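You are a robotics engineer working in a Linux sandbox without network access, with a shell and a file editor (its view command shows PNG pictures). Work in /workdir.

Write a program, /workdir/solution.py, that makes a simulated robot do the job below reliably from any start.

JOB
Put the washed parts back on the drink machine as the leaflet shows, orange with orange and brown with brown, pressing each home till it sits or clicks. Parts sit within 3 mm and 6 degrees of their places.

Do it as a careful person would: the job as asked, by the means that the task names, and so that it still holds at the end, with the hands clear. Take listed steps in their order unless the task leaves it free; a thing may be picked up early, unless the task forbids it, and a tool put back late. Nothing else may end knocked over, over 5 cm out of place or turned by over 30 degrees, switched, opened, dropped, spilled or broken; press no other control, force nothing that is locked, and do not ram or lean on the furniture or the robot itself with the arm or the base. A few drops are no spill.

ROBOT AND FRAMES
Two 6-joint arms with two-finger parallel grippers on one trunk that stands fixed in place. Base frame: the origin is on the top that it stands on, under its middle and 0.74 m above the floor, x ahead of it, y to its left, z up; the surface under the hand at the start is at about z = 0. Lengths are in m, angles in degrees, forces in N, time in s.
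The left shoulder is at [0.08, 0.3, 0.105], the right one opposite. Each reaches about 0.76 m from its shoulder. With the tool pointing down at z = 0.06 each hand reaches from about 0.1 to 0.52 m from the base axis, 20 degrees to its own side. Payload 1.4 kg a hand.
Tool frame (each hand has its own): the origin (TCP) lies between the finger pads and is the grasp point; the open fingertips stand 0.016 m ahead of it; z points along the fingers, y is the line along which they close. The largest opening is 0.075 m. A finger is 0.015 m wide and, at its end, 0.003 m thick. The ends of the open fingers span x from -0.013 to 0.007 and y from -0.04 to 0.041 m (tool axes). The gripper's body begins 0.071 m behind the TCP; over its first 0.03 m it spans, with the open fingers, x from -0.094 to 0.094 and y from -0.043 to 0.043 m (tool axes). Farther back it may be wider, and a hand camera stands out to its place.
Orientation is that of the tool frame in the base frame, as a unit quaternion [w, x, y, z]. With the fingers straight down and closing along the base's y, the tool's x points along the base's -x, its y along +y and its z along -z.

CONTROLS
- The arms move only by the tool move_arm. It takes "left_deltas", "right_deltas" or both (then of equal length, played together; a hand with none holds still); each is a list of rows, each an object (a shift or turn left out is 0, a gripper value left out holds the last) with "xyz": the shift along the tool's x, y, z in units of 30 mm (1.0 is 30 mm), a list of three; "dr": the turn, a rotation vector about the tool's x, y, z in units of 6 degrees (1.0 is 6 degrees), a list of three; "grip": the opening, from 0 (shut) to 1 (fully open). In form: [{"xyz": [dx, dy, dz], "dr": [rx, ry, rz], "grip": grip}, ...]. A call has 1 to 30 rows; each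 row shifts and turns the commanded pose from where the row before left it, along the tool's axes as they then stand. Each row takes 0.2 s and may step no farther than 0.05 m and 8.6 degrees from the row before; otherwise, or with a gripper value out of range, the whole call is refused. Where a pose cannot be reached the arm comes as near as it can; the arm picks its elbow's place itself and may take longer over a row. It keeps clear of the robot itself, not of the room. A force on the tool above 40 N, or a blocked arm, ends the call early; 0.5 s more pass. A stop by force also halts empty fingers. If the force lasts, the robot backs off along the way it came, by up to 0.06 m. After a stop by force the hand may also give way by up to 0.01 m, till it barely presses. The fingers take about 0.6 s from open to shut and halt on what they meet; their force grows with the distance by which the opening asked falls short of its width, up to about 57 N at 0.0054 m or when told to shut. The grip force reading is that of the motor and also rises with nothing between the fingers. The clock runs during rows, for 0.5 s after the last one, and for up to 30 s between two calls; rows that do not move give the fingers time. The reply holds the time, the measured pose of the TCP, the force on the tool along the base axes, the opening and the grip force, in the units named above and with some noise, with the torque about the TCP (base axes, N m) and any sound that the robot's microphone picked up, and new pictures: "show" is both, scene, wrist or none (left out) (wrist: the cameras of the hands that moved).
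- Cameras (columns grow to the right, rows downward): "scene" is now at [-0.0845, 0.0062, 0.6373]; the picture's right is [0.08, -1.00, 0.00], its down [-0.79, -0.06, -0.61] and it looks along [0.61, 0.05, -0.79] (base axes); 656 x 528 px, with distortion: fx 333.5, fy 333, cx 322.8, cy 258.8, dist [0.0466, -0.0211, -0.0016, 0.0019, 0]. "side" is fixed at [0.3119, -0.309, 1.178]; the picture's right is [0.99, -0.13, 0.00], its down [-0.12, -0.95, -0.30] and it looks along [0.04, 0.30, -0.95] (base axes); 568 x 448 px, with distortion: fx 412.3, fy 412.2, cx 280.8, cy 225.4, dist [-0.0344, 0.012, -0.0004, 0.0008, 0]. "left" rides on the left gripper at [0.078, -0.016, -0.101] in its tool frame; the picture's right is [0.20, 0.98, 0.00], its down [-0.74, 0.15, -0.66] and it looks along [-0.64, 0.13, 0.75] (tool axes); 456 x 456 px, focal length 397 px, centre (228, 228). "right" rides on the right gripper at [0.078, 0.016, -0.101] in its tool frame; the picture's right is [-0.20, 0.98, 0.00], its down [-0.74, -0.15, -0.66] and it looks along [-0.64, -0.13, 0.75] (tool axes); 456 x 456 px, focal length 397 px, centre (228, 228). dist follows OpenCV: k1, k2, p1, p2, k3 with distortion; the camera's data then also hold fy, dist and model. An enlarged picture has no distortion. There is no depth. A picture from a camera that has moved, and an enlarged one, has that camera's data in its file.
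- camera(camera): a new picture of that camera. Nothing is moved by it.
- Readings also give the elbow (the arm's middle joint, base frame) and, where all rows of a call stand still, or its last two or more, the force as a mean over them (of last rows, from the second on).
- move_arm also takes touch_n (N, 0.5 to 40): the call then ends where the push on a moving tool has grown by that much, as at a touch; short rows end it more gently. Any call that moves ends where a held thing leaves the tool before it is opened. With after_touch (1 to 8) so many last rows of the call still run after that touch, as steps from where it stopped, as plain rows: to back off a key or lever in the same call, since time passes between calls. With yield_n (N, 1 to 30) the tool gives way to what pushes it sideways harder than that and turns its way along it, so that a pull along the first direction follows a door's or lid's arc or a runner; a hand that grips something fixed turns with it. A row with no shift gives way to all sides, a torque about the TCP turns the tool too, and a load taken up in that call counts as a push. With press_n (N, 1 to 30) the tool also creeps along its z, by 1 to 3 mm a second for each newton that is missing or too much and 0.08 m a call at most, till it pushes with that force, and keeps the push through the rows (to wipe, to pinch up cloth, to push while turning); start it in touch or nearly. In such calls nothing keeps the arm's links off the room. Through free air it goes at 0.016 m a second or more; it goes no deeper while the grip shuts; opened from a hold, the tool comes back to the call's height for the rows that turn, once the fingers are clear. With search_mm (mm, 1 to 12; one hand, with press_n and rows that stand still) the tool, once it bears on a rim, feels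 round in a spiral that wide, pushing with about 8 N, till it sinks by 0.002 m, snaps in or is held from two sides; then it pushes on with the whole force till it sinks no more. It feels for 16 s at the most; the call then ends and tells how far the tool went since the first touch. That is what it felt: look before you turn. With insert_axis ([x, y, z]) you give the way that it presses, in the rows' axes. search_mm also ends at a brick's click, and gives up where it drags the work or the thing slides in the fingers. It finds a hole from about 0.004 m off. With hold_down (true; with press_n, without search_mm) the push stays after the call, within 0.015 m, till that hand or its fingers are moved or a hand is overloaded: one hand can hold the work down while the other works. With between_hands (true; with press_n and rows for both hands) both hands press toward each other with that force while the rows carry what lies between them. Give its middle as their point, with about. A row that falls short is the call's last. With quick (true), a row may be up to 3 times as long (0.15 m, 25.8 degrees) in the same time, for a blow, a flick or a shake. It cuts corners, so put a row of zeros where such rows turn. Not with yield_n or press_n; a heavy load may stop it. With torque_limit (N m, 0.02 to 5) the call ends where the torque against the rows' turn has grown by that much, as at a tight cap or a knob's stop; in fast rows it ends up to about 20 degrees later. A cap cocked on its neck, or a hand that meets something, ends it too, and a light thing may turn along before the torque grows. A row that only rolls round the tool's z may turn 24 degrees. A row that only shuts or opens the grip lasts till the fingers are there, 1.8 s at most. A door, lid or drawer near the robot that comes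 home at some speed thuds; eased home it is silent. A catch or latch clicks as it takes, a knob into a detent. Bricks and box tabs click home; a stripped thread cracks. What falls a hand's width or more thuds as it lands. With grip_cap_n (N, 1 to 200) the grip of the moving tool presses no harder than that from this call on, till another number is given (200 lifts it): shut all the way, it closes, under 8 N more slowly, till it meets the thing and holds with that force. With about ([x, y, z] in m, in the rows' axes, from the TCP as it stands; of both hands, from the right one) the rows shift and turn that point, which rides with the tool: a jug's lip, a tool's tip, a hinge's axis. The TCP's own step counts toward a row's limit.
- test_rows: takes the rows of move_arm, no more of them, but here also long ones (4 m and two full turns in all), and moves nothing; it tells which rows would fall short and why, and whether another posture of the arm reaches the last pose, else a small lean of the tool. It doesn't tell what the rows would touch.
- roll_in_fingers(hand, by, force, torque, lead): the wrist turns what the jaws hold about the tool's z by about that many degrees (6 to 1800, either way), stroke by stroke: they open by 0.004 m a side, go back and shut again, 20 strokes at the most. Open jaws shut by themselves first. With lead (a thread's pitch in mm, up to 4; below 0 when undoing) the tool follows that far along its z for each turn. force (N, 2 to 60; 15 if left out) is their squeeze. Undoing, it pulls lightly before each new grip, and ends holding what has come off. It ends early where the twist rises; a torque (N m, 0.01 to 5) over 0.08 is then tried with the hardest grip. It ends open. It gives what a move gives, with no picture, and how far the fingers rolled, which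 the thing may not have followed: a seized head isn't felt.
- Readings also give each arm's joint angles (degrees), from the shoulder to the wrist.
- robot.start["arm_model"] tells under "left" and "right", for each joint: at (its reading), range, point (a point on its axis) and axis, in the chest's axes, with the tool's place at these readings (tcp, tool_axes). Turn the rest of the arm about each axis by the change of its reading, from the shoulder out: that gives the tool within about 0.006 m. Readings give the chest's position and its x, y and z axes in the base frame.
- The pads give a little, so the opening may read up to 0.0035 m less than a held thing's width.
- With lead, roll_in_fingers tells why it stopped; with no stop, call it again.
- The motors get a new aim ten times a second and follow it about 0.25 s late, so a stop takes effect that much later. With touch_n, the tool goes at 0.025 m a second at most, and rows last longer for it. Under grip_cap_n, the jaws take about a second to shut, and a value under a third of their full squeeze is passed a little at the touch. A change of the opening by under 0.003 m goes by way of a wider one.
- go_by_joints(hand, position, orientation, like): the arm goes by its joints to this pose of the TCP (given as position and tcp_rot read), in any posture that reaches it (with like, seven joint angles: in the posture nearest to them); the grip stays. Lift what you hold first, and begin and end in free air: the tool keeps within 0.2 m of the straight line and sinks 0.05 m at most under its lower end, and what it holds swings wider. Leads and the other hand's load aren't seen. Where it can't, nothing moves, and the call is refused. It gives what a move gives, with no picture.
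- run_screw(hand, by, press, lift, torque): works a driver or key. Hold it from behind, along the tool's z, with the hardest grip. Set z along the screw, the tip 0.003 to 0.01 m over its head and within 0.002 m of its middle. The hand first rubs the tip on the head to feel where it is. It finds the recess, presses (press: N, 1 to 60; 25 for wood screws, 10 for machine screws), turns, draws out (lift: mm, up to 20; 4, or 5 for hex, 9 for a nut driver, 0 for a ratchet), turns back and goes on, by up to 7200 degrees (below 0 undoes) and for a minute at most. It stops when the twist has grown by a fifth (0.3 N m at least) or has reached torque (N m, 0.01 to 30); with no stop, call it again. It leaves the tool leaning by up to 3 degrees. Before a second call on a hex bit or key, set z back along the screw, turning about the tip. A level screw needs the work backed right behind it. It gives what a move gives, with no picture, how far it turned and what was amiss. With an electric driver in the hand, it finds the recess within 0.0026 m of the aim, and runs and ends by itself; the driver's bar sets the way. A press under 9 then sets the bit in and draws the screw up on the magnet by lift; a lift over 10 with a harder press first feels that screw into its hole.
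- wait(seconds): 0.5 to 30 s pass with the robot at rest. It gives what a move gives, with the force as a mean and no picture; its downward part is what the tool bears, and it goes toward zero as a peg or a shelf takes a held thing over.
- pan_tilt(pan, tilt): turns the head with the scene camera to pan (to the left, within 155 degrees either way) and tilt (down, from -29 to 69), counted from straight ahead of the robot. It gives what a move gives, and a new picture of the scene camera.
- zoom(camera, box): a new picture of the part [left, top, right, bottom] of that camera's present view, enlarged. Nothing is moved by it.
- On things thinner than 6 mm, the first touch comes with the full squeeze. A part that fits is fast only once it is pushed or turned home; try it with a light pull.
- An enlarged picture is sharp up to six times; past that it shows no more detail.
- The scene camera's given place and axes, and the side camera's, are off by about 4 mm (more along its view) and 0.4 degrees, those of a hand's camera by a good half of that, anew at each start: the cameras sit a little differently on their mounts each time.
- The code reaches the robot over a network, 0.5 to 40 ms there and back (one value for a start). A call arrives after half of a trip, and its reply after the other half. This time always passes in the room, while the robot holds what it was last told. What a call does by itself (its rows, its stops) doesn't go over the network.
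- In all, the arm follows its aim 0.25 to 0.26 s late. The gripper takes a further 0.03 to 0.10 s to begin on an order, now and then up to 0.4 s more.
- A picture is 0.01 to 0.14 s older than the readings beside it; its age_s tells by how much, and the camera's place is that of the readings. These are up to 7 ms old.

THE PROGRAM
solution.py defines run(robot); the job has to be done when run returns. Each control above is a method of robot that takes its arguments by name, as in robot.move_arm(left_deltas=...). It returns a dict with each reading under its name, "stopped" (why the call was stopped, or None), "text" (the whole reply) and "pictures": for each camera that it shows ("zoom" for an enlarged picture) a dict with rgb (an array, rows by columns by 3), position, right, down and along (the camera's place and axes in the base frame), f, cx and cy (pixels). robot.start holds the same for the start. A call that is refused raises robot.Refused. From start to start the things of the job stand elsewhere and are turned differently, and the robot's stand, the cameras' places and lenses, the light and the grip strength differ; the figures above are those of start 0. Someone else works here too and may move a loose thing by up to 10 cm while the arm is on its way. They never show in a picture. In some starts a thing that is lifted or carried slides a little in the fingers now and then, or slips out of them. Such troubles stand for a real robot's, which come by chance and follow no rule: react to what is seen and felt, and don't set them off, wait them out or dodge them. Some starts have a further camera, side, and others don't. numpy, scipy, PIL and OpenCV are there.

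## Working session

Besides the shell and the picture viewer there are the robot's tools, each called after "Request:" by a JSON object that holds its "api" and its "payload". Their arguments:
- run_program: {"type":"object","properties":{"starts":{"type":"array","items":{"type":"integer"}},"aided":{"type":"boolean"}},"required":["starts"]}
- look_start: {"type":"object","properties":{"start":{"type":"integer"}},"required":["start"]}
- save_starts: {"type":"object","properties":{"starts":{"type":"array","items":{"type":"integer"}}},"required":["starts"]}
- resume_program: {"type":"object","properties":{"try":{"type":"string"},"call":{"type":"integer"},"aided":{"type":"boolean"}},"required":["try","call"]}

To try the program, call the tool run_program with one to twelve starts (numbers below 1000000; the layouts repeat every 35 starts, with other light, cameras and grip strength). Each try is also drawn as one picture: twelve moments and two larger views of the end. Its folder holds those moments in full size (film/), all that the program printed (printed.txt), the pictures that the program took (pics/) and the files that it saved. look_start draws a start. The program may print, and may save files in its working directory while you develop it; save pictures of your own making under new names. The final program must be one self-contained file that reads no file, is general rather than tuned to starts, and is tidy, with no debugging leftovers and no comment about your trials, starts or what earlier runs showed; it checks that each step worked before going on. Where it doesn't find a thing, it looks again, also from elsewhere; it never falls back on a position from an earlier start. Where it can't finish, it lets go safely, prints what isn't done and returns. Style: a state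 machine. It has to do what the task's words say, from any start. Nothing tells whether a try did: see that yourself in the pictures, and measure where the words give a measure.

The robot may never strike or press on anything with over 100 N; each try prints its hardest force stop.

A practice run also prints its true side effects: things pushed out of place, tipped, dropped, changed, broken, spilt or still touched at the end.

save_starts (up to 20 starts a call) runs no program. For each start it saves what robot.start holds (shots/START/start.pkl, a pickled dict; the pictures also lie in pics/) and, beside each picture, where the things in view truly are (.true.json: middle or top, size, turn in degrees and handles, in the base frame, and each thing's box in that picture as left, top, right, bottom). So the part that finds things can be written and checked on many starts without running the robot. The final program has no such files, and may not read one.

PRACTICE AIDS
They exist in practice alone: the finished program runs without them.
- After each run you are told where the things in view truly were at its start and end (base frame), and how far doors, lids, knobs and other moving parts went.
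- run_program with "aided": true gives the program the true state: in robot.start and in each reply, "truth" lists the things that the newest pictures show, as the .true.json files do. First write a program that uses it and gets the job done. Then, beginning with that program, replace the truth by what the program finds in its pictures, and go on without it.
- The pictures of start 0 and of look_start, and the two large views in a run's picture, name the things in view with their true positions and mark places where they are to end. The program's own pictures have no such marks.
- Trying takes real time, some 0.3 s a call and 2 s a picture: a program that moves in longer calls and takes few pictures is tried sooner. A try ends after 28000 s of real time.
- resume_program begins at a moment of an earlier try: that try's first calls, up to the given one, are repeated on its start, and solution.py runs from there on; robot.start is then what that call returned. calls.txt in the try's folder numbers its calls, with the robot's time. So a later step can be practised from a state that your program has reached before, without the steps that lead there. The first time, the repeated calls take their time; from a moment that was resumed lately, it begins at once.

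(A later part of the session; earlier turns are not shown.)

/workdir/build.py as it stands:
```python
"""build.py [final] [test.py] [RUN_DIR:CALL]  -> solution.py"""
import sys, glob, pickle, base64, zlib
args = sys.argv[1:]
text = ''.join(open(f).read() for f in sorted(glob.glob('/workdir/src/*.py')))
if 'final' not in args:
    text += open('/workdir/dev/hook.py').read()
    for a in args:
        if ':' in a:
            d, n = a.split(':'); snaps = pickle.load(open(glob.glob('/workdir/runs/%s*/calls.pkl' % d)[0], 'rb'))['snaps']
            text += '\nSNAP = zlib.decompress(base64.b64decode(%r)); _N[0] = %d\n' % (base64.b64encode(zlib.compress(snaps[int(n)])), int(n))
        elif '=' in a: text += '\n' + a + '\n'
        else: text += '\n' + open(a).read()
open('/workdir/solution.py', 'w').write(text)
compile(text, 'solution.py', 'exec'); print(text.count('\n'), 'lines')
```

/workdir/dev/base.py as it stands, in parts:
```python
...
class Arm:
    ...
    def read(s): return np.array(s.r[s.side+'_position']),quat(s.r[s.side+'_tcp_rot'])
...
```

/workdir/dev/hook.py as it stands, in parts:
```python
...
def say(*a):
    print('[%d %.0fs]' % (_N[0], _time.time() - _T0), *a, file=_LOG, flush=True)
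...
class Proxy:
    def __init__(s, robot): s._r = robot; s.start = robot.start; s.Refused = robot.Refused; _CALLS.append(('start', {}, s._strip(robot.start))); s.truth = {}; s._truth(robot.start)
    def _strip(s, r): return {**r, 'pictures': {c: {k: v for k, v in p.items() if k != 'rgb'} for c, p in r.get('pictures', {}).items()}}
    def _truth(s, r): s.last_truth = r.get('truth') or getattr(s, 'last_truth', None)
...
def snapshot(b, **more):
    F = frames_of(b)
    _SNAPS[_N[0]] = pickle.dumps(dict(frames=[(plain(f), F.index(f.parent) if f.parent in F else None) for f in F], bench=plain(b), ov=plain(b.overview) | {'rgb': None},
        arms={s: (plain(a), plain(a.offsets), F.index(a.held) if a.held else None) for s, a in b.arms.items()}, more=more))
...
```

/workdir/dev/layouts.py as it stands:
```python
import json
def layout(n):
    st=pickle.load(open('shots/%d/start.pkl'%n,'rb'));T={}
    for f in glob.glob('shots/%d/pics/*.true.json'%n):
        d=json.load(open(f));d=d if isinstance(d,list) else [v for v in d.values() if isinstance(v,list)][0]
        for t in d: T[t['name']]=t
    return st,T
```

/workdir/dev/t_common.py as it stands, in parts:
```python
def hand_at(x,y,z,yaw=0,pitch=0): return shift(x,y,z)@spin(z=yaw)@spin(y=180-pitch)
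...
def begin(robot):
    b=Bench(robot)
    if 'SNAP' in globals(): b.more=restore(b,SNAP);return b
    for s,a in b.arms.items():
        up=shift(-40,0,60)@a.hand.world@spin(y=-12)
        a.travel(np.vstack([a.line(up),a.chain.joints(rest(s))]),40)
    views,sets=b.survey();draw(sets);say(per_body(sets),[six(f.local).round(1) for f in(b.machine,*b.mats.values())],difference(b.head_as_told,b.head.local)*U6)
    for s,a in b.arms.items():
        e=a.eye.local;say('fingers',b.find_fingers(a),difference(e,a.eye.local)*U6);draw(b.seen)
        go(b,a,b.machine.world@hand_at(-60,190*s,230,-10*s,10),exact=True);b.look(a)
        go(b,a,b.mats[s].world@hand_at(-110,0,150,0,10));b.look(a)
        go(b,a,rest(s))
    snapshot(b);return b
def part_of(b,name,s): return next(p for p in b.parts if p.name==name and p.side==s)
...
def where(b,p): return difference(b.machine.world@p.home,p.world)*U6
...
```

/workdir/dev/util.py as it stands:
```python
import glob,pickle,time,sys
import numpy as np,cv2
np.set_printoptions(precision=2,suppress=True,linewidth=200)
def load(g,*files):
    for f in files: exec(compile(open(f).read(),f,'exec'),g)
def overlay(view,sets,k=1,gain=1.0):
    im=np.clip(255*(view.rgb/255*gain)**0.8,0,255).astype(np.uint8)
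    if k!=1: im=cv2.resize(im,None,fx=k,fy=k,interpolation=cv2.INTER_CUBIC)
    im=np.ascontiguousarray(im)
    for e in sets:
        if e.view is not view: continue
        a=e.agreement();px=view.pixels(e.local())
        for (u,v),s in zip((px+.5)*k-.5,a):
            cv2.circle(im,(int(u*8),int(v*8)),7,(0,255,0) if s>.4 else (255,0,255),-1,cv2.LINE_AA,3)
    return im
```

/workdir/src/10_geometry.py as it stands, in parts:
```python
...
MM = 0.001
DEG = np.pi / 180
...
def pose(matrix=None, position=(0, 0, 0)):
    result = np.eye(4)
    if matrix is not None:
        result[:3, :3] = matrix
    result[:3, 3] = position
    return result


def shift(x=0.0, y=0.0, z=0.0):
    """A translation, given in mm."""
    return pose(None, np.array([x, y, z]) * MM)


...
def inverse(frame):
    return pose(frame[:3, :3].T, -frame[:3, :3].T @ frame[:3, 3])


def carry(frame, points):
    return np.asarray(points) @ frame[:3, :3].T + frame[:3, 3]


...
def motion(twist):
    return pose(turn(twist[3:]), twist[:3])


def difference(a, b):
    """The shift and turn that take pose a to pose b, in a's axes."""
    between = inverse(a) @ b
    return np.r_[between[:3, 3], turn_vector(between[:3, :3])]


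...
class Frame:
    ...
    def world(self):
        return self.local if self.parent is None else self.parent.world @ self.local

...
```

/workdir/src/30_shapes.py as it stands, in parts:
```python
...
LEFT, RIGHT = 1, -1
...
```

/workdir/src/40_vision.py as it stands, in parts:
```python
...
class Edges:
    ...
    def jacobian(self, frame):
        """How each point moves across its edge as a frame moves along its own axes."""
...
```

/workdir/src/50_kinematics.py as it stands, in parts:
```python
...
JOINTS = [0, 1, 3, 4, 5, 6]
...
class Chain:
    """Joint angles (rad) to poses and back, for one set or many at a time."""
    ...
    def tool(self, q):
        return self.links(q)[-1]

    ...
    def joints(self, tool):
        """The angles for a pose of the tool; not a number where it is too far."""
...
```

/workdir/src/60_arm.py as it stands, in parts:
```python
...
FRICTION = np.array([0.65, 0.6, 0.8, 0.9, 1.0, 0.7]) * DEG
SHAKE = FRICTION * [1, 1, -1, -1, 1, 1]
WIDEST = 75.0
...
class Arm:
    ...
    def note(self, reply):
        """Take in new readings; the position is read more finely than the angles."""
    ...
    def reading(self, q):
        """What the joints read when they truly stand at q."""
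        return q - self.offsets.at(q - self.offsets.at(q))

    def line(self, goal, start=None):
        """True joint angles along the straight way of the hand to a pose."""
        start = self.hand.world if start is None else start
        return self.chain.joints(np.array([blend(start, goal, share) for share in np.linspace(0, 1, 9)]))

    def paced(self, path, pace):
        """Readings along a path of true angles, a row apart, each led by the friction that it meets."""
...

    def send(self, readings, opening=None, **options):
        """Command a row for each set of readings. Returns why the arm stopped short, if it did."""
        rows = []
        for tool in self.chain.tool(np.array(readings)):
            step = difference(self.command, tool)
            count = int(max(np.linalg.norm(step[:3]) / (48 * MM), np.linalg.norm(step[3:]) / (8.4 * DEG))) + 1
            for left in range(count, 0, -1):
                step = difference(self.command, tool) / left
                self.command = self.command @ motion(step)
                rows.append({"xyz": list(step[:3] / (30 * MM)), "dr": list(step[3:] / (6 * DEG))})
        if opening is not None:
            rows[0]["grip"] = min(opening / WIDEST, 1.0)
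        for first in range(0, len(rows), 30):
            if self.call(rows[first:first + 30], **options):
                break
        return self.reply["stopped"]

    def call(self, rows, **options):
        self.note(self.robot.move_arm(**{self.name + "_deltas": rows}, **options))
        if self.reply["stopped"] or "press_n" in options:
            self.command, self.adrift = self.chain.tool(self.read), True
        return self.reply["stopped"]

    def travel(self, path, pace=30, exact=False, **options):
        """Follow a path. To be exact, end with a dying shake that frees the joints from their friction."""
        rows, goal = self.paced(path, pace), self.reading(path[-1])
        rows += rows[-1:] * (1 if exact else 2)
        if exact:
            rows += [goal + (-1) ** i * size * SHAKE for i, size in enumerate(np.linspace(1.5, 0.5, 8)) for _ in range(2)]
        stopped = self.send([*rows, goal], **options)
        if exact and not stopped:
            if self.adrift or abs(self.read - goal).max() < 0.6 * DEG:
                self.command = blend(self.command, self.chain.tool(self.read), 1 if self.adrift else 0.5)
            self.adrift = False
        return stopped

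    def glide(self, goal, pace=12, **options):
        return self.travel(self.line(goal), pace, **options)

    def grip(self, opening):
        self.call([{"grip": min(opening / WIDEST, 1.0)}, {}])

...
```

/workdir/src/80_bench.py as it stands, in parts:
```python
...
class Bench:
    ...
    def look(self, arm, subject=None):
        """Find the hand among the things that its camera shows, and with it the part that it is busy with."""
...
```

View /workdir/pics/a.png

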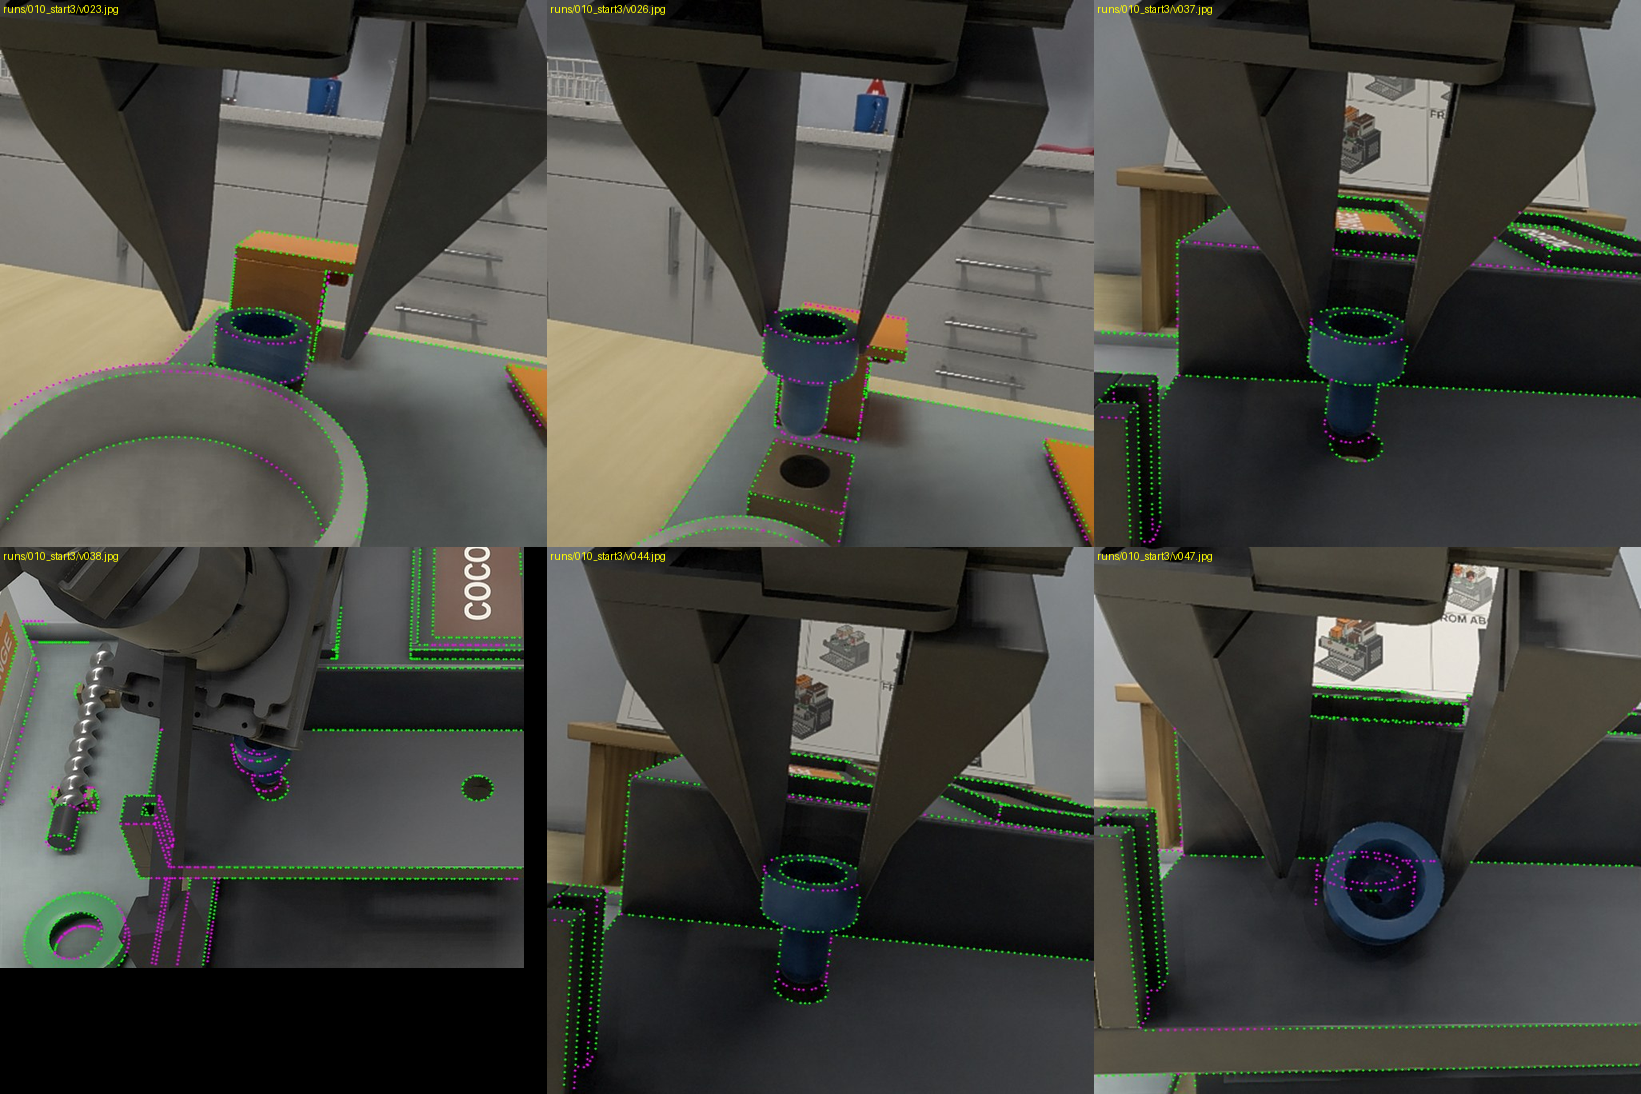

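```bash
cd /workdir && head -27 runs/010_start3/log.txt | cut -c1-400; python3 - <<'E'
import pickle
c=pickle.load(open('runs/010_start3/calls.pkl','rb'))['calls']
for i in (8,14,43): print(i,repr(c[i][2]['stopped']),c[i][2]['text'],'\n',list(c[i][2]))
E
```

```text
[1 2s]    . l 13  t 3.3 F [-0.7, -0.9, -0.4] w 75.0/0
[2 3s]    . r 13  t 6.4 F [-1.2, 0.7, -0.3] w 74.9/0
[6 15s] machine:0.84/1303 mat:0.73/678 pan:0.69/227 grille:0.54/262 Lfunnel:0.92/105 Rfunnel:0.89/90 Ltrap:0.69/89 Rtrap:0.75/88 Lcanister:0.75/416 Rcanister:0.69/351 Lauger:0.68/30 Rauger:0.88/30 panel:0.92/74 Lnozzle:0.88/26 Lchute:0.76/61 Llid:0.65/58 Rnozzle:0.93/26 Rchute:0.88/50 Rlid:0.66/66 [array([291.5,  42.4,  -0. ,  -0. ,  -0. ,   0. ]), array([402.4, 301. ,   0. ,   0. ,  -0. ,  -0. ])
[7 17s] fingers 0.815024264934237 [-1.51  0.21  3.21 -0.04 -0.1  -0.19]
[7 17s] route 2 0.0s
[8 18s]    . l 29  t 16.5 F [-4.1, 0.6, -6.4] w 75.0/0 left hand out of reach, approached as far as the arm can: row 7 (row 7: joint 4 at its end (1 is at the shoulder); short by 0.025 m and 6.0 degrees)
[8 18s]  err(world) [  7.4 119.2 -19.5] [-0.1 -1.6 27.1]
[9 22s]   look l 0.77 hand moved [-0.5  1.1 -1.2  1.2 -0.8 -2. ] delta [-1.76 -0.59  0.14 -0.38 -1.52  0.27] 3.3s 
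         mat:0.76/127 pan:0.65/113 Lnozzle:0.85/58 Lfunnel:0.97/10 Lcanister:0.82/277 Lauger:0.53/9 Lchute:0.71/158 Llid:0.79/130
[9 22s] route 2 0.0s
[10 24s]    . l 7  t 21.4 F [-0.4, -0.3, -0.4] w 75.0/0
[10 24s]  err(world) [1.5 2.5 2.5] [0.6 0.2 0.7]
[11 25s]   look l 0.71 hand moved [ 1.  -0.6  0.2 -0.3 -0.   0.1] delta [-1.37 -0.82  0.44 -0.45 -1.13  0.54] 1.5s 
         machine:0.77/10 mat:0.64/118 pan:0.62/161 Lnozzle:0.91/40 Lfunnel:0.93/58 Lcanister:0.72/393 Lauger:0.71/34 Lchute:0.75/22 Llid:0.66/147
[11 25s] route 2 0.0s
[12 28s]    . l 12  t 25.2 F [-1.3, -2.8, -5.6] w 75.0/0
[12 28s]  err(world) [-3.2 -3.4  0.9] [-0.3  0.8  1.1]
[13 28s] fingers 0.7006987221904067 [0.31 2.39 1.62 0.14 0.08 0.32]
[13 28s] route 2 0.0s
[14 30s]    . r 30  t 27.5 F [-4.0, -1.0, -7.4] w 74.9/0 right hand out of reach, approached as far as the arm can: row 8 (row 8: joint 4 at its end (1 is at the shoulder); short by 0.02 m and 3.0 degrees)
[15 30s]    . r 1  t 28.2 F [-5.8, -1.1, -7.5] w 74.9/0
[15 30s]  err(world) [  38.4 -155.4  -16.8] [  0.3  -1.1 -24.7]
[16 33s]   look r 0.61 hand moved [ 2.1  1.3 -2.   0.2 -0.5 -1.4] delta [ 1.   -0.64  0.13  0.09  0.53 -0.46] 3.1s 
         mat:0.70/128 grille:0.37/217 Rcanister:0.70/357 Rauger:0.66/15 Rchute:0.72/45 Rlid:0.62/147
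[16 33s] route 2 0.0s
[17 36s]    . r 7  t 33.0 F [1.3, 0.3, 1.4] w 74.9/0
[17 36s]  err(world) [ 3.3 -1.3  4. ] [-0.9 -0.4 -0.3]
8 None time: 16.5
left_position: [0.2389, 0.3516, 0.2105]
left_tcp_rot: [0.1, -0.149, 0.984, 0.013]
left_force: [-4.1, 0.6, -6.4]
left_ft_torque: [-0.02, -0.11, -0.13]
left_width: 0.075
left_finger_force: 0.1
left_joint angles: [-16.3, -15.9, 0.0, 97.4, 86.9, 89.9, 0.8]
left_elbow: [0.0121, 0.2865, 0.3584]
left hand out of reach, approached as far as the arm can: row 7 (row 7: joint 4 at its end (1 is at the shoulder); short by 0.025 m and 6.0 degrees)
right_position: [0.148, -0.4675, 0.1911]
right_tcp_rot: [0.119, 0.422, 0.897, -0.057]
right_force: [-0.9, -0.6, -0.8]
right_ft_torque: [0.08, 0.05, -0.03]
right_width: 0.0749
right_finger_force: 0.0
right_joint angles: [-62.3, -19.8, 0.0, 104.8, 80.2, 87.0, -11.6]
right_elbow: [0.0313, -0.2392, 0.3541]
left joints allow a turn about the tool's z of: [50.0, -50.0]
chest position: [0.0, -0.0001, 0.1052]
chest axes: [[1.0, 0.0, 0.0], [0.0, 1.0, 0.0], [0.0, 0.0, 1.0]]
head pan, tilt: [0.0, 51.9] 
 ['stopped', 'text', 'time', 'left_position', 'left_tcp_rot', 'left_force', 'left_ft_torque', 'left_width', 'left_finger_force', 'left_joint angles', 'left_elbow', 'left hand out of reach, approached as far as the arm can', 'right_position', 'right_tcp_rot', 'right_force', 'right_ft_torque', 'right_width', 'right_finger_force', 'right_joint angles', 'right_elbow', "left joints allow a turn about the tool's z of", 'chest position', 'chest axes', 'head pan, tilt', 'pictures']
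14 None time: 27.5
left_position: [0.1476, 0.4663, 0.1901]
left_tcp_rot: [0.099, -0.413, 0.903, 0.061]
left_force: [-1.1, -2.4, -5.9]
left_ft_torque: [0.0, 0.02, 0.04]
left_width: 0.075
left_finger_force: 0.0
left_joint angles: [-60.4, -18.8, 0.0, 104.3, 81.2, 89.1, -11.1]
left_elbow: [0.0303, 0.2442, 0.3561]
right_position: [0.2691, -0.3026, 0.2126]
right_tcp_rot: [0.096, 0.124, 0.988, -0.009]
right_force: [-4.0, -1.0, -7.4]
right_ft_torque: [0.08, -0.1, 0.1]
right_width: 0.0749
right_finger_force: 0.1
right_joint angles: [-1.8, -10.6, 0.0, 92.9, 86.9, 92.0, 12.4]
right_elbow: [0.0302, -0.3011, 0.3666]
right hand out of reach, approached as far as the arm can: row 8 (row 8: joint 4 at its end (1 is at the shoulder); short by 0.02 m and 3.0 degrees)
right joints allow a turn about the tool's z of: [70.0, -90.0]
chest position: [0.0, -0.0001, 0.1052]
chest axes: [[1.0, 0.0, 0.0], [0.0, 1.0, 0.0], [0.0, 0.0, 1.0]]
head pan, tilt: [0.0, 51.9] 
 ['stopped', 'text', 'time', 'left_position', 'left_tcp_rot', 'left_force', 'left_ft_torque', 'left_width', 'left_finger_force', 'left_joint angles', 'left_elbow', 'right_position', 'right_tcp_rot', 'right_force', 'right_ft_torque', 'right_width', 'right_finger_force', 'right_joint angles', 'right_elbow', 'right hand out of reach, approached as far as the arm can', "right joints allow a turn about the tool's z of", 'chest position', 'chest axes', 'head pan, tilt', 'pictures']
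43 None time: 86.5
left_position: [0.2967, 0.0935, 0.1649]
left_tcp_rot: [0.328, 0.13, 0.935, -0.039]
left_force: [-5.5, 2.4, 17.5]
left_mean force: [-4.72, 0.64, 17.03]
left_ft_torque: [0.19, 0.26, 0.07]
left_width: 0.0249
left_finger_force: 56.3
left_joint angles: [48.3, -12.7, 0.0, 111.5, 47.5, 110.2, 26.3]
left_elbow: [0.0331, 0.3282, 0.3629]
right_position: [0.1492, -0.4699, 0.193]
right_tcp_rot: [0.124, 0.437, 0.889, -0.054]
right_force: [-0.3, -0.5, 0.0]
right_mean force: [0.06, 0.3, 0.0]
right_ft_torque: [0.05, 0.03, 0.02]
right_width: 0.0749
right_finger_force: 0.1
right_joint angles: [-63.1, -19.4, 0.0, 104.1, 80.1, 86.4, -10.2]
right_elbow: [0.0296, -0.2385, 0.3528]
left joints allow a turn about the tool's z of: [150.0, -90.0]
chest position: [0.0, -0.0001, 0.1052]
chest axes: [[1.0, 0.0, 0.0002], [0.0, 1.0, 0.0], [-0.0002, 0.0, 1.0]]
head pan, tilt: [0.0, 51.9] 
 ['stopped', 'text', 'time', 'left_position', 'left_tcp_rot', 'left_force', 'left_mean force', 'left_ft_torque', 'left_width', 'left_finger_force', 'left_joint angles', 'left_elbow', 'right_position', 'right_tcp_rot', 'right_force', 'right_mean force', 'right_ft_torque', 'right_width', 'right_finger_force', 'right_joint angles', 'right_elbow', "left joints allow a turn about the tool's z of", 'chest position', 'chest axes', 'head pan, tilt', 'pictures']
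```

```bash
cd /workdir && cat > dev/stiff.py <<'E'
import sys;sys.path[:0]=['dev','.']
from util import *
load(globals(),*sorted(glob.glob('src/[1-7]*.py')))
X=[];Y=[]
for run,a,b in(('009',0,99),('010',10,42)):
  c=pickle.load(open(glob.glob('runs/%s*/calls.pkl'%run)[0],'rb'))['calls'];st=c[0][2]
  for h,s in(('left',1),):
    C=Chain(st,h,s);P=lambda r:pose(Rotation.from_quat(np.roll(r[h+'_tcp_rot'],-1)).as_matrix(),r[h+'_position']);cmd=P(st)
    for i,(n,kw,r) in enumerate(c[:b]):
        if h+'_deltas' in kw:
            for w in kw[h+'_deltas']: cmd=cmd@motion(np.r_[np.array(w.get('xyz',[0]*3))*.03,np.array(w.get('dr',[0]*3))*6*DEG])
            if 'out of reach' in r['text']: cmd=P(r)
            q=np.array(r[h+'_joint angles'])[JOINTS]*DEG;R=C.tool(q)[:3,:3];tau=C.jacobian(q).T@np.r_[R.T@r[h+'_force'],R.T@r[h+'_ft_torque']]
            dq=q-C.joints(cmd);print(run,i,(dq/DEG).round(1),tau.round(2))
            if run=='009' or i>29: X.append(dq);Y.append(tau)
X=np.array(X);Y=np.array(Y)
for j in range(6): print(j,np.polyfit(X[:-7,j],Y[:-7,j],1),np.polyfit(X[-7:,j],Y[-7:,j],1))
E
python3 dev/stiff.py
```

```text
009 1 [ 0.5 -0.  -0.4  0.2  0.3  1. ] [ 0.04 -0.16 -0.23  0.04 -0.08  0.08]
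009 8 [-0.1 -0.   0.1  0.2 -0.   0.1] [-0.29  0.01  0.12  0.09  0.22 -0.11]
009 10 [-0.3  0.4 -0.5  0.  -0.3  0.1] [ 0.01 -0.12 -0.33 -0.15 -0.04 -0.  ]
009 12 [-0.1 -0.2  0.6  0.4 -0.1  0.1] [-0.21  0.52  1.3   0.47  0.14  0.05]
009 20 [ 0.1  0.2 -0.   0.4  0.1 -0.1] [ 0.23  0.21  0.35  0.22 -0.13  0.03]
009 22 [ 0.2  0.4 -0.4  0.4  0.   0.1] [ 0.03 -0.4  -0.97 -0.58  0.03 -0.04]
009 23 [ 0.2 -0.7 -0.6 -0.9  0.2  0.1] [ 0.29 -0.26  0.8   0.87 -0.04  0.01]
009 25 [ 0.2 -0.2  1.   1.2 -1.8  0.9] [ 0.25  0.53  1.48  0.96 -0.24  0.1 ]
009 26 [ 0.  -1.4 -1.2 -0.8  2.1 -0.9] [-0.11 -2.05 -1.86 -0.2   0.43 -0.18]
009 28 [-0.  -0.5  0.8  1.2  0.   0.1] [ 0.11  1.23  2.84  1.88 -0.08  0.03]
009 29 [ 0.4 -0.6 -2.2 -2.8 -0.8 -0.1] [ 1.01 -2.75 -4.02 -1.69 -0.2   0.02]
009 31 [-0.3  0.3  0.4  0.1  0.3 -0.2] [ 0.28  0.01 -0.72 -0.64 -0.1   0.06]
009 32 [ 0.1 -0.2 -0.6  0.1 -0.3  0. ] [ 0.26 -0.86 -1.9  -1.02 -0.14  0.06]
009 34 [ 0.  -0.   0.2 -0.  -0.2 -0.1] [-0.11  0.31  0.55  0.33  0.03 -0.08]
009 35 [ 0.1  0.5 -0.1 -0.2  0.   0.2] [ 0.03 -0.   -0.23 -0.25 -0.02  0.01]
009 37 [-0.   0.3  0.7 -0.5 -0.1  0.2] [-0.12  0.1   0.21  0.12  0.06  0.  ]
009 38 [ 0.3 -0.2  0.   0.   0.2 -0. ] [ 0.02 -0.33 -0.59 -0.28 -0.01  0.03]
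009 40 [ 0.1 -0.3  0.7 -0.3 -0.1 -0.2] [-0.12  0.56  1.63  1.13  0.01 -0.05]
009 41 [-0.1  0.5 -0.  -0.1 -0.1  0. ] [ 0.04 -0.02 -1.08 -0.99 -0.    0.07]
009 43 [-0.1 -0.5  0.9 -0.3 -0.2 -0.2] [-0.33  0.76  1.85  1.15  0.2  -0.08]
009 44 [ 0.1  0.6 -0.2  0.3  0.1  0.2] [ 0.13 -0.19 -1.16 -0.92 -0.05  0.08]
010 1 [ 0.5  0.1 -0.3  0.2  0.2  0.8] [-0.07 -0.01  0.31  0.3   0.03  0.03]
010 8 [ 0.1 -0.   0.1 -0.1 -0.  -0. ] [-0.19  0.57  1.99  0.85  0.22 -0.2 ]
010 10 [-0.   0.6 -1.1  0.6  0.7  0.4] [ 0.04  0.03  0.14  0.05 -0.05  0.05]
010 12 [ 0.1 -0.3 -0.1  1.   0.8  1. ] [-0.03  0.71  1.95  0.85 -0.03  0.1 ]
010 20 [-0.   0.6 -0.9  0.8  0.2  0.3] [-0.04 -0.11 -0.21 -0.03  0.1  -0.08]
010 22 [-0.3  0.4 -1.   1.2  0.   0.4] [ 0.16 -0.22 -0.54 -0.29 -0.07  0.06]
010 24 [-0.3  0.4 -1.   1.2  0.   0.4] [ 0.19 -0.35 -0.83 -0.35 -0.1   0.1 ]
010 25 [-0.   0.4 -0.1  0.9  0.1  0.3] [ 0.17  0.32  0.27 -0.1  -0.23 -0.04]
010 27 [-0.7  0.7 -1.   1.1  0.2  0.1] [ 0.31 -0.25 -0.46 -0.16 -0.1   0.03]
010 30 [-0.5  0.6 -1.   0.7  0.1  0.1] [-0.1  -0.03 -0.17 -0.13  0.03  0.02]
010 32 [-0.7  0.7 -1.   0.9  0.1  0. ] [-0.06  0.31  0.18 -0.09  0.01  0.02]
010 34 [-0.7  0.7 -0.9  0.8 -0.  -0.2] [-0.2  -0.25 -0.77 -0.5   0.15  0.02]
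010 36 [-0.5  0.8 -0.7  0.8  0.3 -0.1] [ 0.02  0.12 -0.02 -0.13 -0.03  0.07]
010 39 [-0.5 -0.8 -1.6  1.2  0.2 -0.2] [ 0.05 -1.33 -1.28 -0.02  0.08 -0.11]
010 41 [-0.3 -1.7 -3.3  2.5  0.3 -0.1] [ 0.57 -4.09 -4.28 -0.62  0.13  0.02]
0 [37.75  0.02] [26.56  0.26]
1 [37.69 -0.06] [88.32 -0.99]
2 [99.13  0.03] [72.68  0.52]
3 [30.88  0.12] [-1.54 -0.32]
4 [9.18 0.01] [-5.    0.06]
5 [ 6.74 -0.01] [14.38  0.02]
```

```bash
cd /workdir
python3 - <<'E'
p='/workdir/src/60_arm.py';s=open(p).read()
i=s.index('    def send(');j=s.index('    def grip(')
s=s[:i]+'''    def send(self, readings, opening=None, **options):
        """Command a row for each set of readings. Tells whether all of them were carried out."""
        rows = []
        for tool in self.chain.tool(np.array(readings)):
            step = difference(self.command, tool)
            count = int(max(np.linalg.norm(step[:3]) / (48 * MM), np.linalg.norm(step[3:]) / (8.4 * DEG))) + 1
            for left in range(count, 0, -1):
                step = difference(self.command, tool) / left
                self.command = self.command @ motion(step)
                rows.append({"xyz": (step[:3] / (30 * MM)).tolist(), "dr": (step[3:] / (6 * DEG)).tolist()})
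        if opening is not None:
            rows[0]["grip"] = min(opening / WIDEST, 1.0)
        return all(self.call(rows[first:first + 30], **options) for first in range(0, len(rows), 30))

    def call(self, rows, **options):
        reply = self.robot.move_arm(**{self.name + "_deltas": rows}, **options)
        self.note(reply)
        done = not reply["stopped"] and "out of reach" not in reply["text"]
        if not done or "press_n" in options:
            self.command, self.adrift = self.chain.tool(self.read), True
        return done

    def anchor(self):
        """Rows add to a command that a stop leaves unknown; a move by joints sets it outright."""
        tool = self.chain.tool(self.read)
        x, y, z, w = Rotation.from_matrix(tool[:3, :3]).as_quat().tolist()
        self.note(self.robot.go_by_joints(hand=self.name, position=tool[:3, 3].tolist(), orientation=[w, x, y, z],
                                          like=self.reply[self.name + "_joint angles"]))
        self.command, self.adrift = tool, False

    def travel(self, path, pace=30, **options):
        if self.adrift:
            self.anchor()
        rows = self.paced(path, pace)
        return self.send([*rows, rows[-1], rows[-1], self.reading(path[-1])], **options)

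    def glide(self, goal, pace=12, **options):
        return self.travel(self.line(goal), pace, **options)

'''+s[j:]
open(p,'w').write(s)
p='/workdir/dev/t_common.py';s=open(p).read()
s=s.replace("hand_at(-60,190*s,230,-10*s,10),exact=True)","hand_at(-40,190*s,190,-10*s,20))")
open(p,'w').write(s)
E
cat > dev/t3.py <<'E'
K=np.array([80,80,80,10,10,10.])
def approach(a,T,way,trim,back=8,extra=.5):
    q=a.reading(a.chain.joints(T));qb=a.reading(a.chain.joints(shift(*-back*np.array(way))@T));s=np.where(q>=qb,1,-1);qb=qb-extra*DEG*s
    a.send([qb-FRICTION*s]*3+[(qb+q)/2+FRICTION*s+trim]+[q+FRICTION*s+trim]*3+[q+trim]);return q-a.read,s
def test(robot):
    b=begin(robot);a=b.arms[LEFT];p=part_of(b,'nozzle',LEFT);home=b.machine.world@p.home;a.anchor();b.arms[RIGHT].adrift=True
    trim=np.zeros(6);T=lambda z,x=0:home@shift(x,0,z)@inverse(p.local)
    for i in range(7):
        e,s=approach(a,T(25),(0,0,-1),trim);say('e',(e/DEG).round(2),s)
        if i in(0,3): trim=trim+e
        b.look(a,p);say('part at',where(b,p).round(1))
    snapshot(b)
    a.glide(T(26,-14));a.glide(T(19,-14),5);q0=a.read.copy();tip=carry(p.local,[0,0,0]);b.look(a,p);say('part at',where(b,p).round(1))
    for k4 in (10,30):
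      K[3]=k4
      for F in(0,5,10,20,0):
        R=a.hand.world[:3,:3];f=R.T@[0,0,-F];tau=a.chain.jacobian(a.q).T@np.r_[f,np.cross(tip,f)]
        a.send([q0+tau/K]*5);say('K4',k4,'F',F,'tau',tau.round(2),'dq',((a.read-q0)/DEG).round(2),a.reply['left_ft_torque'])
        if F==20: b.look(a,p);say('part at',where(b,p).round(1))
E
python3 build.py dev/t_common.py dev/t3.py 010:37; sed -n 37,38p runs/010_start3/calls.txt
```

```text
1323 lines
37 77.9 s camera
38 78.6 s zoom
```

Request:
{"api": "resume_program", "payload": {"try": "010_start3", "call": 37}}

```text
start 3: the program ran to its end; ended at 78 s after 0 calls; force stops 0; side effects: dm nozzle0 is still touched; picture: runs/011_start3/film.png
truly, at the start (base frame, m): mixing funnel middle [0.26, 0.288, 0.028], turned -90.0 degrees; steam trap middle [0.265, 0.205, 0.016], turned -90.0 degrees; auger middle [0.4, 0.225, 0.023], turned -90.0 degrees; mixing funnel middle [0.26, -0.227, 0.028], turned -96.0 degrees; steam trap middle [0.274, -0.145, 0.016], turned -96.0 degrees; auger middle [0.406, -0.179, 0.023], turned -96.0 degrees; drip pan middle [0.54, 0.29, 0.017], turned -90.0 degrees; drip grille middle [0.535, -0.289, 0.019], turned -96.0 degrees; front panel middle [0.435, -0.142, 0.036], turned -6.0 degrees; outlet nozzle middle [0.26, 0.355, 0.025], turned -90.0 degrees; orange canister middle [0.4, 0.298, 0.048], turned -90.0 degrees; powder chute middle [0.262, 0.428, 0.03], turned -90.0 degrees; canister lid middle [0.405, 0.395, 0.019], turned -90.0 degrees; outlet nozzle middle [0.253, -0.294, 0.025], turned -96.0 degrees; cocoa canister middle [0.398, -0.252, 0.048], turned -96.0 degrees; powder chute middle [0.247, -0.367, 0.03], turned -96.0 degrees
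truly, at the end (base frame, m): mixing funnel middle [0.26, 0.288, 0.028], turned -90.0 degrees; steam trap middle [0.265, 0.205, 0.016], turned -90.0 degrees; auger middle [0.4, 0.225, 0.023], turned -90.0 degrees; mixing funnel middle [0.26, -0.227, 0.028], turned -96.0 degrees; steam trap middle [0.274, -0.145, 0.016], turned -96.0 degrees; auger middle [0.406, -0.179, 0.023], turned -96.0 degrees; drip pan middle [0.54, 0.29, 0.017], turned -90.0 degrees; drip grille middle [0.535, -0.289, 0.019], turned -96.0 degrees; front panel middle [0.435, -0.142, 0.036], turned -6.0 degrees; outlet nozzle middle [0.295, 0.092, 0.143], turned 165.0 degrees; orange canister middle [0.4, 0.298, 0.048], turned -90.0 degrees; powder chute middle [0.262, 0.428, 0.03], turned -90.0 degrees; canister lid middle [0.405, 0.395, 0.019], turned -90.0 degrees; outlet nozzle middle [0.253, -0.294, 0.025], turned -96.0 degrees; cocoa canister middle [0.398, -0.252, 0.048], turned -96.0 degrees; powder chute middle [0.247, -0.367, 0.03], turned -96.0 degrees
", line 1308, in test
    b=begin(robot);a=b.arms[LEFT];p=part_of(b,'nozzle',LEFT);home=b.machine.world@p.home;a.anchor();b.arms[RIGHT].adrift=True
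  File "solution.py", line 1271, in begin
    b=Bench(robot)
  File "solution.py", line 1109, in __init__
    self.arms = {side: Arm(robot, side) for side in SIDES}
                       ~~~^^^^^^^^^^^^^
  File "solution.py", line 908, in __init__
    self.eye.local = inverse(self.command) @ camera_pose(robot.start["pictures"][self.name])
                                                         ~~~~~~~~~~~~~~~~~~~~~~~^^^^^^^^^^^
KeyError: 'right'
```

```bash
cd /workdir && ls runs | tail -2 && grep -v "machine:" runs/011*/log.txt | cut -c1-220
```

```text
010_start3
011_start3
[37 70s] Traceback (most recent call last):
  File "solution.py", line 1260, in run
    try: (globals().get('test') or _run)(Proxy(robot))
         ~~~~~~~~~~~~~~~~~~~~~~~~~~~~~~~^^^^^^^^^^^^^^
  File "solution.py", line 1308, in test
    b=begin(robot);a=b.arms[LEFT];p=part_of(b,'nozzle',LEFT);home=b.machine.world@p.home;a.anchor();b.arms[RIGHT].adrift=True
  File "solution.py", line 1271, in begin
    b=Bench(robot)
  File "solution.py", line 1109, in __init__
    self.arms = {side: Arm(robot, side) for side in SIDES}
                       ~~~^^^^^^^^^^^^^
  File "solution.py", line 908, in __init__
    self.eye.local = inverse(self.command) @ camera_pose(robot.start["pictures"][self.name])
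                                                         ~~~~~~~~~~~~~~~~~~~~~~~^^^^^^^^^^^
KeyError: 'right'

[37 70s] END
```

```bash
cd /workdir && python3 - <<'E'
p='/workdir/dev/hook.py';s=open(p).read()
s=s.replace("s.truth = {}; s._truth(robot.start)","""s._truth(robot.start); 'SNAP' in globals() and s._fake()
    def _fake(s): s.start = {**s.start, 'pictures': {h: dict(right=[1, 0, 0], down=[0, 1, 0], along=[0, 0, 1], position=[0, 0, 0]) for h in ('left', 'right')}}""")
open(p,'w').write(s)
E
python3 build.py dev/t_common.py dev/t3.py 010:37
```

```text
1324 lines
```

Request:
{"api": "resume_program", "payload": {"try": "010_start3", "call": 37}}

```text
start 3: the program ran to its end; ended at 120 s after 30 calls; force stops 0; side effects: dm nozzle0 is still touched; picture: runs/012_start3/film.png
truly, at the start (base frame, m): mixing funnel middle [0.26, 0.288, 0.028], turned -90.0 degrees; steam trap middle [0.265, 0.205, 0.016], turned -90.0 degrees; auger middle [0.4, 0.225, 0.023], turned -90.0 degrees; mixing funnel middle [0.26, -0.227, 0.028], turned -96.0 degrees; steam trap middle [0.274, -0.145, 0.016], turned -96.0 degrees; auger middle [0.406, -0.179, 0.023], turned -96.0 degrees; drip pan middle [0.54, 0.29, 0.017], turned -90.0 degrees; drip grille middle [0.535, -0.289, 0.019], turned -96.0 degrees; front panel middle [0.435, -0.142, 0.036], turned -6.0 degrees; outlet nozzle middle [0.26, 0.355, 0.025], turned -90.0 degrees; orange canister middle [0.4, 0.298, 0.048], turned -90.0 degrees; powder chute middle [0.262, 0.428, 0.03], turned -90.0 degrees; canister lid middle [0.405, 0.395, 0.019], turned -90.0 degrees; outlet nozzle middle [0.253, -0.294, 0.025], turned -96.0 degrees; cocoa canister middle [0.398, -0.252, 0.048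], turned -96.0 degrees; powder chute middle [0.247, -0.367, 0.03], turned -96.0 degrees
truly, at the end (base frame, m): mixing funnel middle [0.26, 0.288, 0.028], turned -90.0 degrees; steam trap middle [0.265, 0.205, 0.016], turned -90.0 degrees; auger middle [0.4, 0.225, 0.023], turned -90.0 degrees; mixing funnel middle [0.26, -0.227, 0.028], turned -96.0 degrees; steam trap middle [0.274, -0.145, 0.016], turned -96.0 degrees; auger middle [0.406, -0.179, 0.023], turned -96.0 degrees; drip pan middle [0.54, 0.29, 0.017], turned -90.0 degrees; drip grille middle [0.535, -0.289, 0.019], turned -96.0 degrees; front panel middle [0.435, -0.142, 0.036], turned -6.0 degrees; outlet nozzle middle [0.28, 0.088, 0.141], turned 164.0 degrees; orange canister middle [0.4, 0.298, 0.048], turned -90.0 degrees; powder chute middle [0.262, 0.428, 0.03], turned -90.0 degrees; canister lid middle [0.405, 0.395, 0.019], turned -90.0 degrees; outlet nozzle middle [0.253, -0.294, 0.025], turned -96.0 degrees; cocoa canister middle [0.398, -0.252, 0.048], turned -96.0 degrees; powder chute middle [0.247, -0.367, 0.03], turned -96.0 degrees
```

```bash
cd /workdir && ls runs | tail -2 && grep -v "machine:" runs/012*/log.txt | cut -c1-220
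```

```text
011_start3
012_start3
[38 1s]    . l 0 {'hand': 'left', 'position': [0.2960000223150796, 0.0937000537376225, 0.16959998034496113], 'orientation': [0.2988936587373836, 0.13853704328912606, 0.9440077999127907, -0.0178701456933], 'like': [48.1, 
[39 4s]    . l 8  t 80.9 F [2.3, -4.9, 2.1] w 24.7/56
[39 4s] e [ 0.06 -0.69  0.58 -0.52  0.08  0.1 ] [ 1 -1  1 -1  1  1]
[40 5s]   look l 0.77 hand moved [ 0.1  0.4  0.4 -0.1  0.1  0. ] delta [-0.28 -1.06  1.03 -0.06 -0.81  1.61] subj [ 0. -0.  0. -0. -0. -0.] 1.1s 
[40 5s] part at [ 0.5  0.3 23.7  0.6  0.5 -0.1]
[41 8s]    . l 8  t 83.7 F [3.4, -3.9, 3.4] w 24.7/57
[41 8s] e [-0.2  -0.11  0.04 -0.03 -0.33 -0.03] [ 1 -1  1 -1  1  1]
[42 10s]   look l 0.77 hand moved [ 0.1 -0.3 -0.1  0.1  0.   0.1] delta [-0.25 -1.07  1.04 -0.08 -0.87  1.54] subj [-0.1  0.   0.   0.  -0.   0. ] 1.4s 
[42 10s] part at [-0.1 -0.3 24.9  0.2 -0.2 -0.1]
[43 13s]    . l 8  t 86.5 F [1.4, -2.9, 1.9] w 24.7/56
[43 13s] e [-0.22 -0.24  0.07 -0.04 -0.18 -0.17] [ 1 -1  1 -1  1  1]
[44 14s]   look l 0.78 hand moved [-0.2  0.2  0.  -0.  -0.  -0. ] delta [-0.3  -1.07  1.03 -0.09 -0.89  1.52] subj [-0.  -0.  -0.  -0.   0.1 -0. ] 0.9s 
[44 14s] part at [-0.1 -0.6 24.2  0.1  0.1  0. ]
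[45 17s]    . l 8  t 89.2 F [2.2, -2.3, 1.1] w 24.7/56
[45 17s] e [-0.08  0.17 -0.49  0.54  0.11  0.07] [ 1 -1  1 -1  1  1]
[46 18s]   look l 0.77 hand moved [-0.4  0.6  0.3 -0.  -0.  -0.1] delta [-0.47 -1.08  1.04 -0.12 -0.93  1.47] subj [ 0. -0. -0. -0. -0.  0.] 1.3s 
[46 18s] part at [ 0.4 -0.3 23.8 -0.3 -0.1 -0.1]
[47 20s]    . l 8  t 92.0 F [2.1, -1.5, 0.8] w 24.7/56
[47 20s] e [-0.02  0.04  0.23 -0.3  -0.12  0.09] [ 1 -1  1 -1  1  1]
[48 21s]   look l 0.76 hand moved [ 0.5 -0.1 -0.3  0.   0.   0. ] delta [-0.38 -1.11  1.07 -0.05 -0.91  1.55] subj [-0.  0.  0.  0. -0. -0.] 1.0s 
[48 21s] part at [-0.7  0.7 26.1  0.2 -0.  -0.1]
[49 24s]    . l 8  t 94.7 F [2.0, -1.8, 1.0] w 24.7/56
[49 24s] e [ 0.08 -0.01  0.15 -0.33 -0.05  0.03] [ 1 -1  1 -1  1  1]
[50 25s]   look l 0.76 hand moved [-0.3 -0.3 -0.2  0.  -0.   0.1] delta [-0.35 -1.09  1.   -0.04 -0.91  1.5 ] subj [ 0.1  0.  -0.   0.1 -0.  -0. ] 1.3s 
[50 25s] part at [ 0.   0.8 25.6  0.2  0.   0. ]
[51 27s]    . l 8  t 97.5 F [2.0, -0.9, 0.9] w 24.7/56
[51 27s] e [ 0.17 -0.25  0.48 -0.41  0.07  0.19] [ 1 -1  1 -1  1  1]
[52 29s]   look l 0.77 hand moved [ 0.   0.4  0.3 -0.1 -0.  -0.1] delta [-0.4  -1.09  1.04 -0.06 -0.86  1.54] subj [-0.  0.  0.  0.  0.  0.] 1.1s 
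[52 29s] part at [ 0.8  1.  25.7  0.3  0.1  0.1]
[53 31s]    . l 5  t 99.7 F [-0.6, 0.8, -0.9] w 24.7/56
[54 33s]    . l 5  t 101.2 F [0.2, -0.4, 1.7] w 24.7/56
[55 34s]   look l 0.77 hand moved [ 0.1 -0.3 -0.5  0.1  0.  -0. ] delta [-0.36 -1.12  0.99 -0.   -0.99  1.57] subj [ 0.2 -0.  -0.1 -0.   0.  -0. ] 1.5s 
[55 34s] part at [-13.2  -1.2  22.4  -0.4  -0.2  -0.2]
[56 36s]    . l 5  t 103.5 F [-0.2, -0.2, -1.1] w 24.7/56
[56 36s] K4 10 F 0 tau [0. 0. 0. 0. 0. 0.] dq [-0.01 -0.   -0.01 -0.01  0.01 -0.  ] [0.02, -0.02, 0.0]
[57 38s]    . l 5  t 105.0 F [0.3, -0.4, 4.9] w 24.7/56
[57 38s] K4 10 F 5 tau [ 0.    1.4   1.69  0.44 -0.16  0.  ] dq [-0.1   0.06 -0.01  0.13 -0.1  -0.  ] [-0.04, -0.02, 0.02]
[58 40s]    . l 5  t 106.5 F [-0.7, 1.3, 8.7] w 24.7/56
[58 40s] K4 10 F 10 tau [ 0.    2.79  3.38  0.87 -0.32  0.  ] dq [-0.06  0.11  0.04  0.23 -0.27 -0.01] [-0.01, -0.01, 0.0]
[59 42s]    . l 6  t 108.3 F [0.1, -1.1, 17.7] w 24.7/56
[59 42s] K4 10 F 20 tau [-0.    5.57  6.74  1.72 -0.63  0.  ] dq [-0.1   0.71  0.11  0.7  -0.35 -0.11] [-0.08, -0.02, 0.04]
[60 43s]   look l 0.78 hand moved [-4.7 -1.  -3.3  0.5 -1.2 -0.5] delta [-0.31 -1.69  0.69 -0.47 -0.78  1.7 ] subj [-0.2 -0.   0.1 -0.   0.1  0. ] 1.4s 
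[60 43s] part at [-13.7  -1.2  22.5  -0.3   0.1  -0.2]
[61 46s]    . l 7  t 110.9 F [0.5, -0.1, 0.9] w 24.7/56
[61 46s] K4 10 F 0 tau [0. 0. 0. 0. 0. 0.] dq [-0.05 -0.01  0.02  0.03  0.03 -0.01] [0.03, 0.06, 0.01]
[62 48s]    . l 5  t 112.5 F [-0.4, 0.4, 0.0] w 24.7/55
[62 48s] K4 30 F 0 tau [0. 0. 0. 0. 0. 0.] dq [-0.05 -0.02  0.01  0.03  0.03 -0.01] [0.03, 0.02, -0.01]
[63 50s]    . l 5  t 114.0 F [2.0, -1.3, 6.7] w 24.7/56
[63 50s] K4 30 F 5 tau [-0.    1.41  1.72  0.47 -0.16 -0.  ] dq [ 0.09  0.01  0.03  0.09 -0.09 -0.01] [0.03, 0.09, -0.02]
[64 53s]    . l 5  t 115.5 F [0.1, -0.3, 11.1] w 24.7/55
[64 53s] K4 30 F 10 tau [ 0.    2.82  3.44  0.93 -0.32 -0.01] dq [-0.02  0.06  0.11  0.04 -0.28 -0.01] [0.1, 0.16, 0.06]
[65 55s]    . l 5  t 117.1 F [-1.9, 0.7, 20.2] w 24.7/56
[65 55s] K4 30 F 20 tau [-0.    5.64  6.87  1.86 -0.63 -0.02] dq [-0.07  0.36  0.58 -0.39 -0.36 -0.11] [0.04, 0.15, 0.14]
[66 56s]   look l 0.65 hand moved [ 1.2  0.5  0.4 -0.4  0.1  0. ] delta [-0.15 -1.66  0.84 -0.31 -0.43  1.89] subj [ 0.1 -0.  -0.  -0.   0.  -0. ] 1.1s 
[66 56s] part at [-12.5  -2.5  22.   -0.8  -0.5  -0.1]
[67 60s]    . l 6  t 119.5 F [-1.9, 2.8, -2.5] w 24.7/56
[67 60s] K4 30 F 0 tau [0. 0. 0. 0. 0. 0.] dq [ 0.06 -0.36  0.49 -0.66  0.03 -0.11] [-0.1, -0.04, 0.02]
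[67 60s] END
```

```bash
cd /workdir
python3 - <<'E'
import sys;sys.path[:0]=['dev','.']
from util import *
load(globals(),'dev/layouts.py')
for k,t in layout(0)[1].items(): print(k,t['centre'],t['size'],t.get('foot_top_z'))
E
cat > dev/t4.py <<'E'
K=np.array([80,80,80,10,10,10.])
def approach(a,T,way,g=1,back=8,extra=.5):
    q=a.reading(a.chain.joints(T));qb=a.reading(a.chain.joints(shift(*-back*np.array(way))@T));s=np.where(q>=qb,1,-1);qb=qb-extra*DEG*s
    a.send([qb-FRICTION*s]*3+[(qb+q)/2+g*FRICTION*s]+[q+g*FRICTION*s]*3+[q]);return q-a.read
def dither(a,T,amps,n=2):
    q=a.reading(a.chain.joints(T));a.send([q+(-1)**i*m*SHAKE for i,m in enumerate(amps) for _ in range(n)]+[q]);return q-a.read
def test(robot):
    _PICS[0]=False
    b=begin(robot);a=b.arms[LEFT];p=part_of(b,'nozzle',LEFT);home=b.machine.world@p.home;rng=np.random.default_rng(1)
    V=dict(one=lambda T:approach(a,T,(0,0,-1),1.3),d8=lambda T:dither(a,T,np.linspace(1.5,.5,8)),d8b=lambda T:dither(a,T,np.linspace(2,.9,8)),d14=lambda T:dither(a,T,np.linspace(2,.7,14)),d6=lambda T:dither(a,T,np.linspace(1.8,.8,6),3))
    for name,f in V.items():
        E=[];P=[];R=[]
        for i in range(8):
            d=rng.uniform(-2,2,3)+[0,0,34];T=home@shift(*d)@inverse(p.local);E.append(f(T)/DEG);R.append(where(b,p)[:3]-d)
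            if i>=3: b.look(a,p);P.append(where(b,p)[:3]-d)
        say('RES',name,'e',np.mean(E,0),np.std(E,0),'\nRES   read',np.mean(R,0),np.std(R,0),'true',np.mean(P,0),np.std(P,0))
E
python3 build.py dev/t_common.py dev/t4.py 012:52
```

```text
mixing funnel [0.298, -0.243, 0.028] [0.054, 0.054, 0.037] [0.009, 0.046]
steam trap [0.302, -0.16, 0.016] [0.054, 0.054, 0.015] [0.008, 0.023]
auger [0.437, -0.18, 0.023] [0.016, 0.151, 0.016] [0.015, 0.03]
drip pan [0.526, 0.306, 0.017] [0.19, 0.095, 0.018] [0.008, 0.026]
drip grille [0.578, -0.274, 0.019] [0.182, 0.087, 0.021] [0.008, 0.029]
front panel [0.462, -0.139, 0.036] [0.2, 0.005, 0.055] [0.008, 0.063]
outlet nozzle [0.298, -0.31, 0.025] [0.027, 0.026, 0.032] [0.009, 0.041]
orange canister [0.386, 0.315, 0.048] [0.056, 0.14, 0.08] [0.008, 0.088]
powder chute [0.3, -0.383, 0.03] [0.041, 0.05, 0.043] [0.008, 0.051]
canister lid [0.391, 0.412, 0.019] [0.058, 0.112, 0.021] [0.008, 0.029]
cocoa canister [0.438, -0.253, 0.048] [0.056, 0.14, 0.08] [0.008, 0.088]
1321 lines
```

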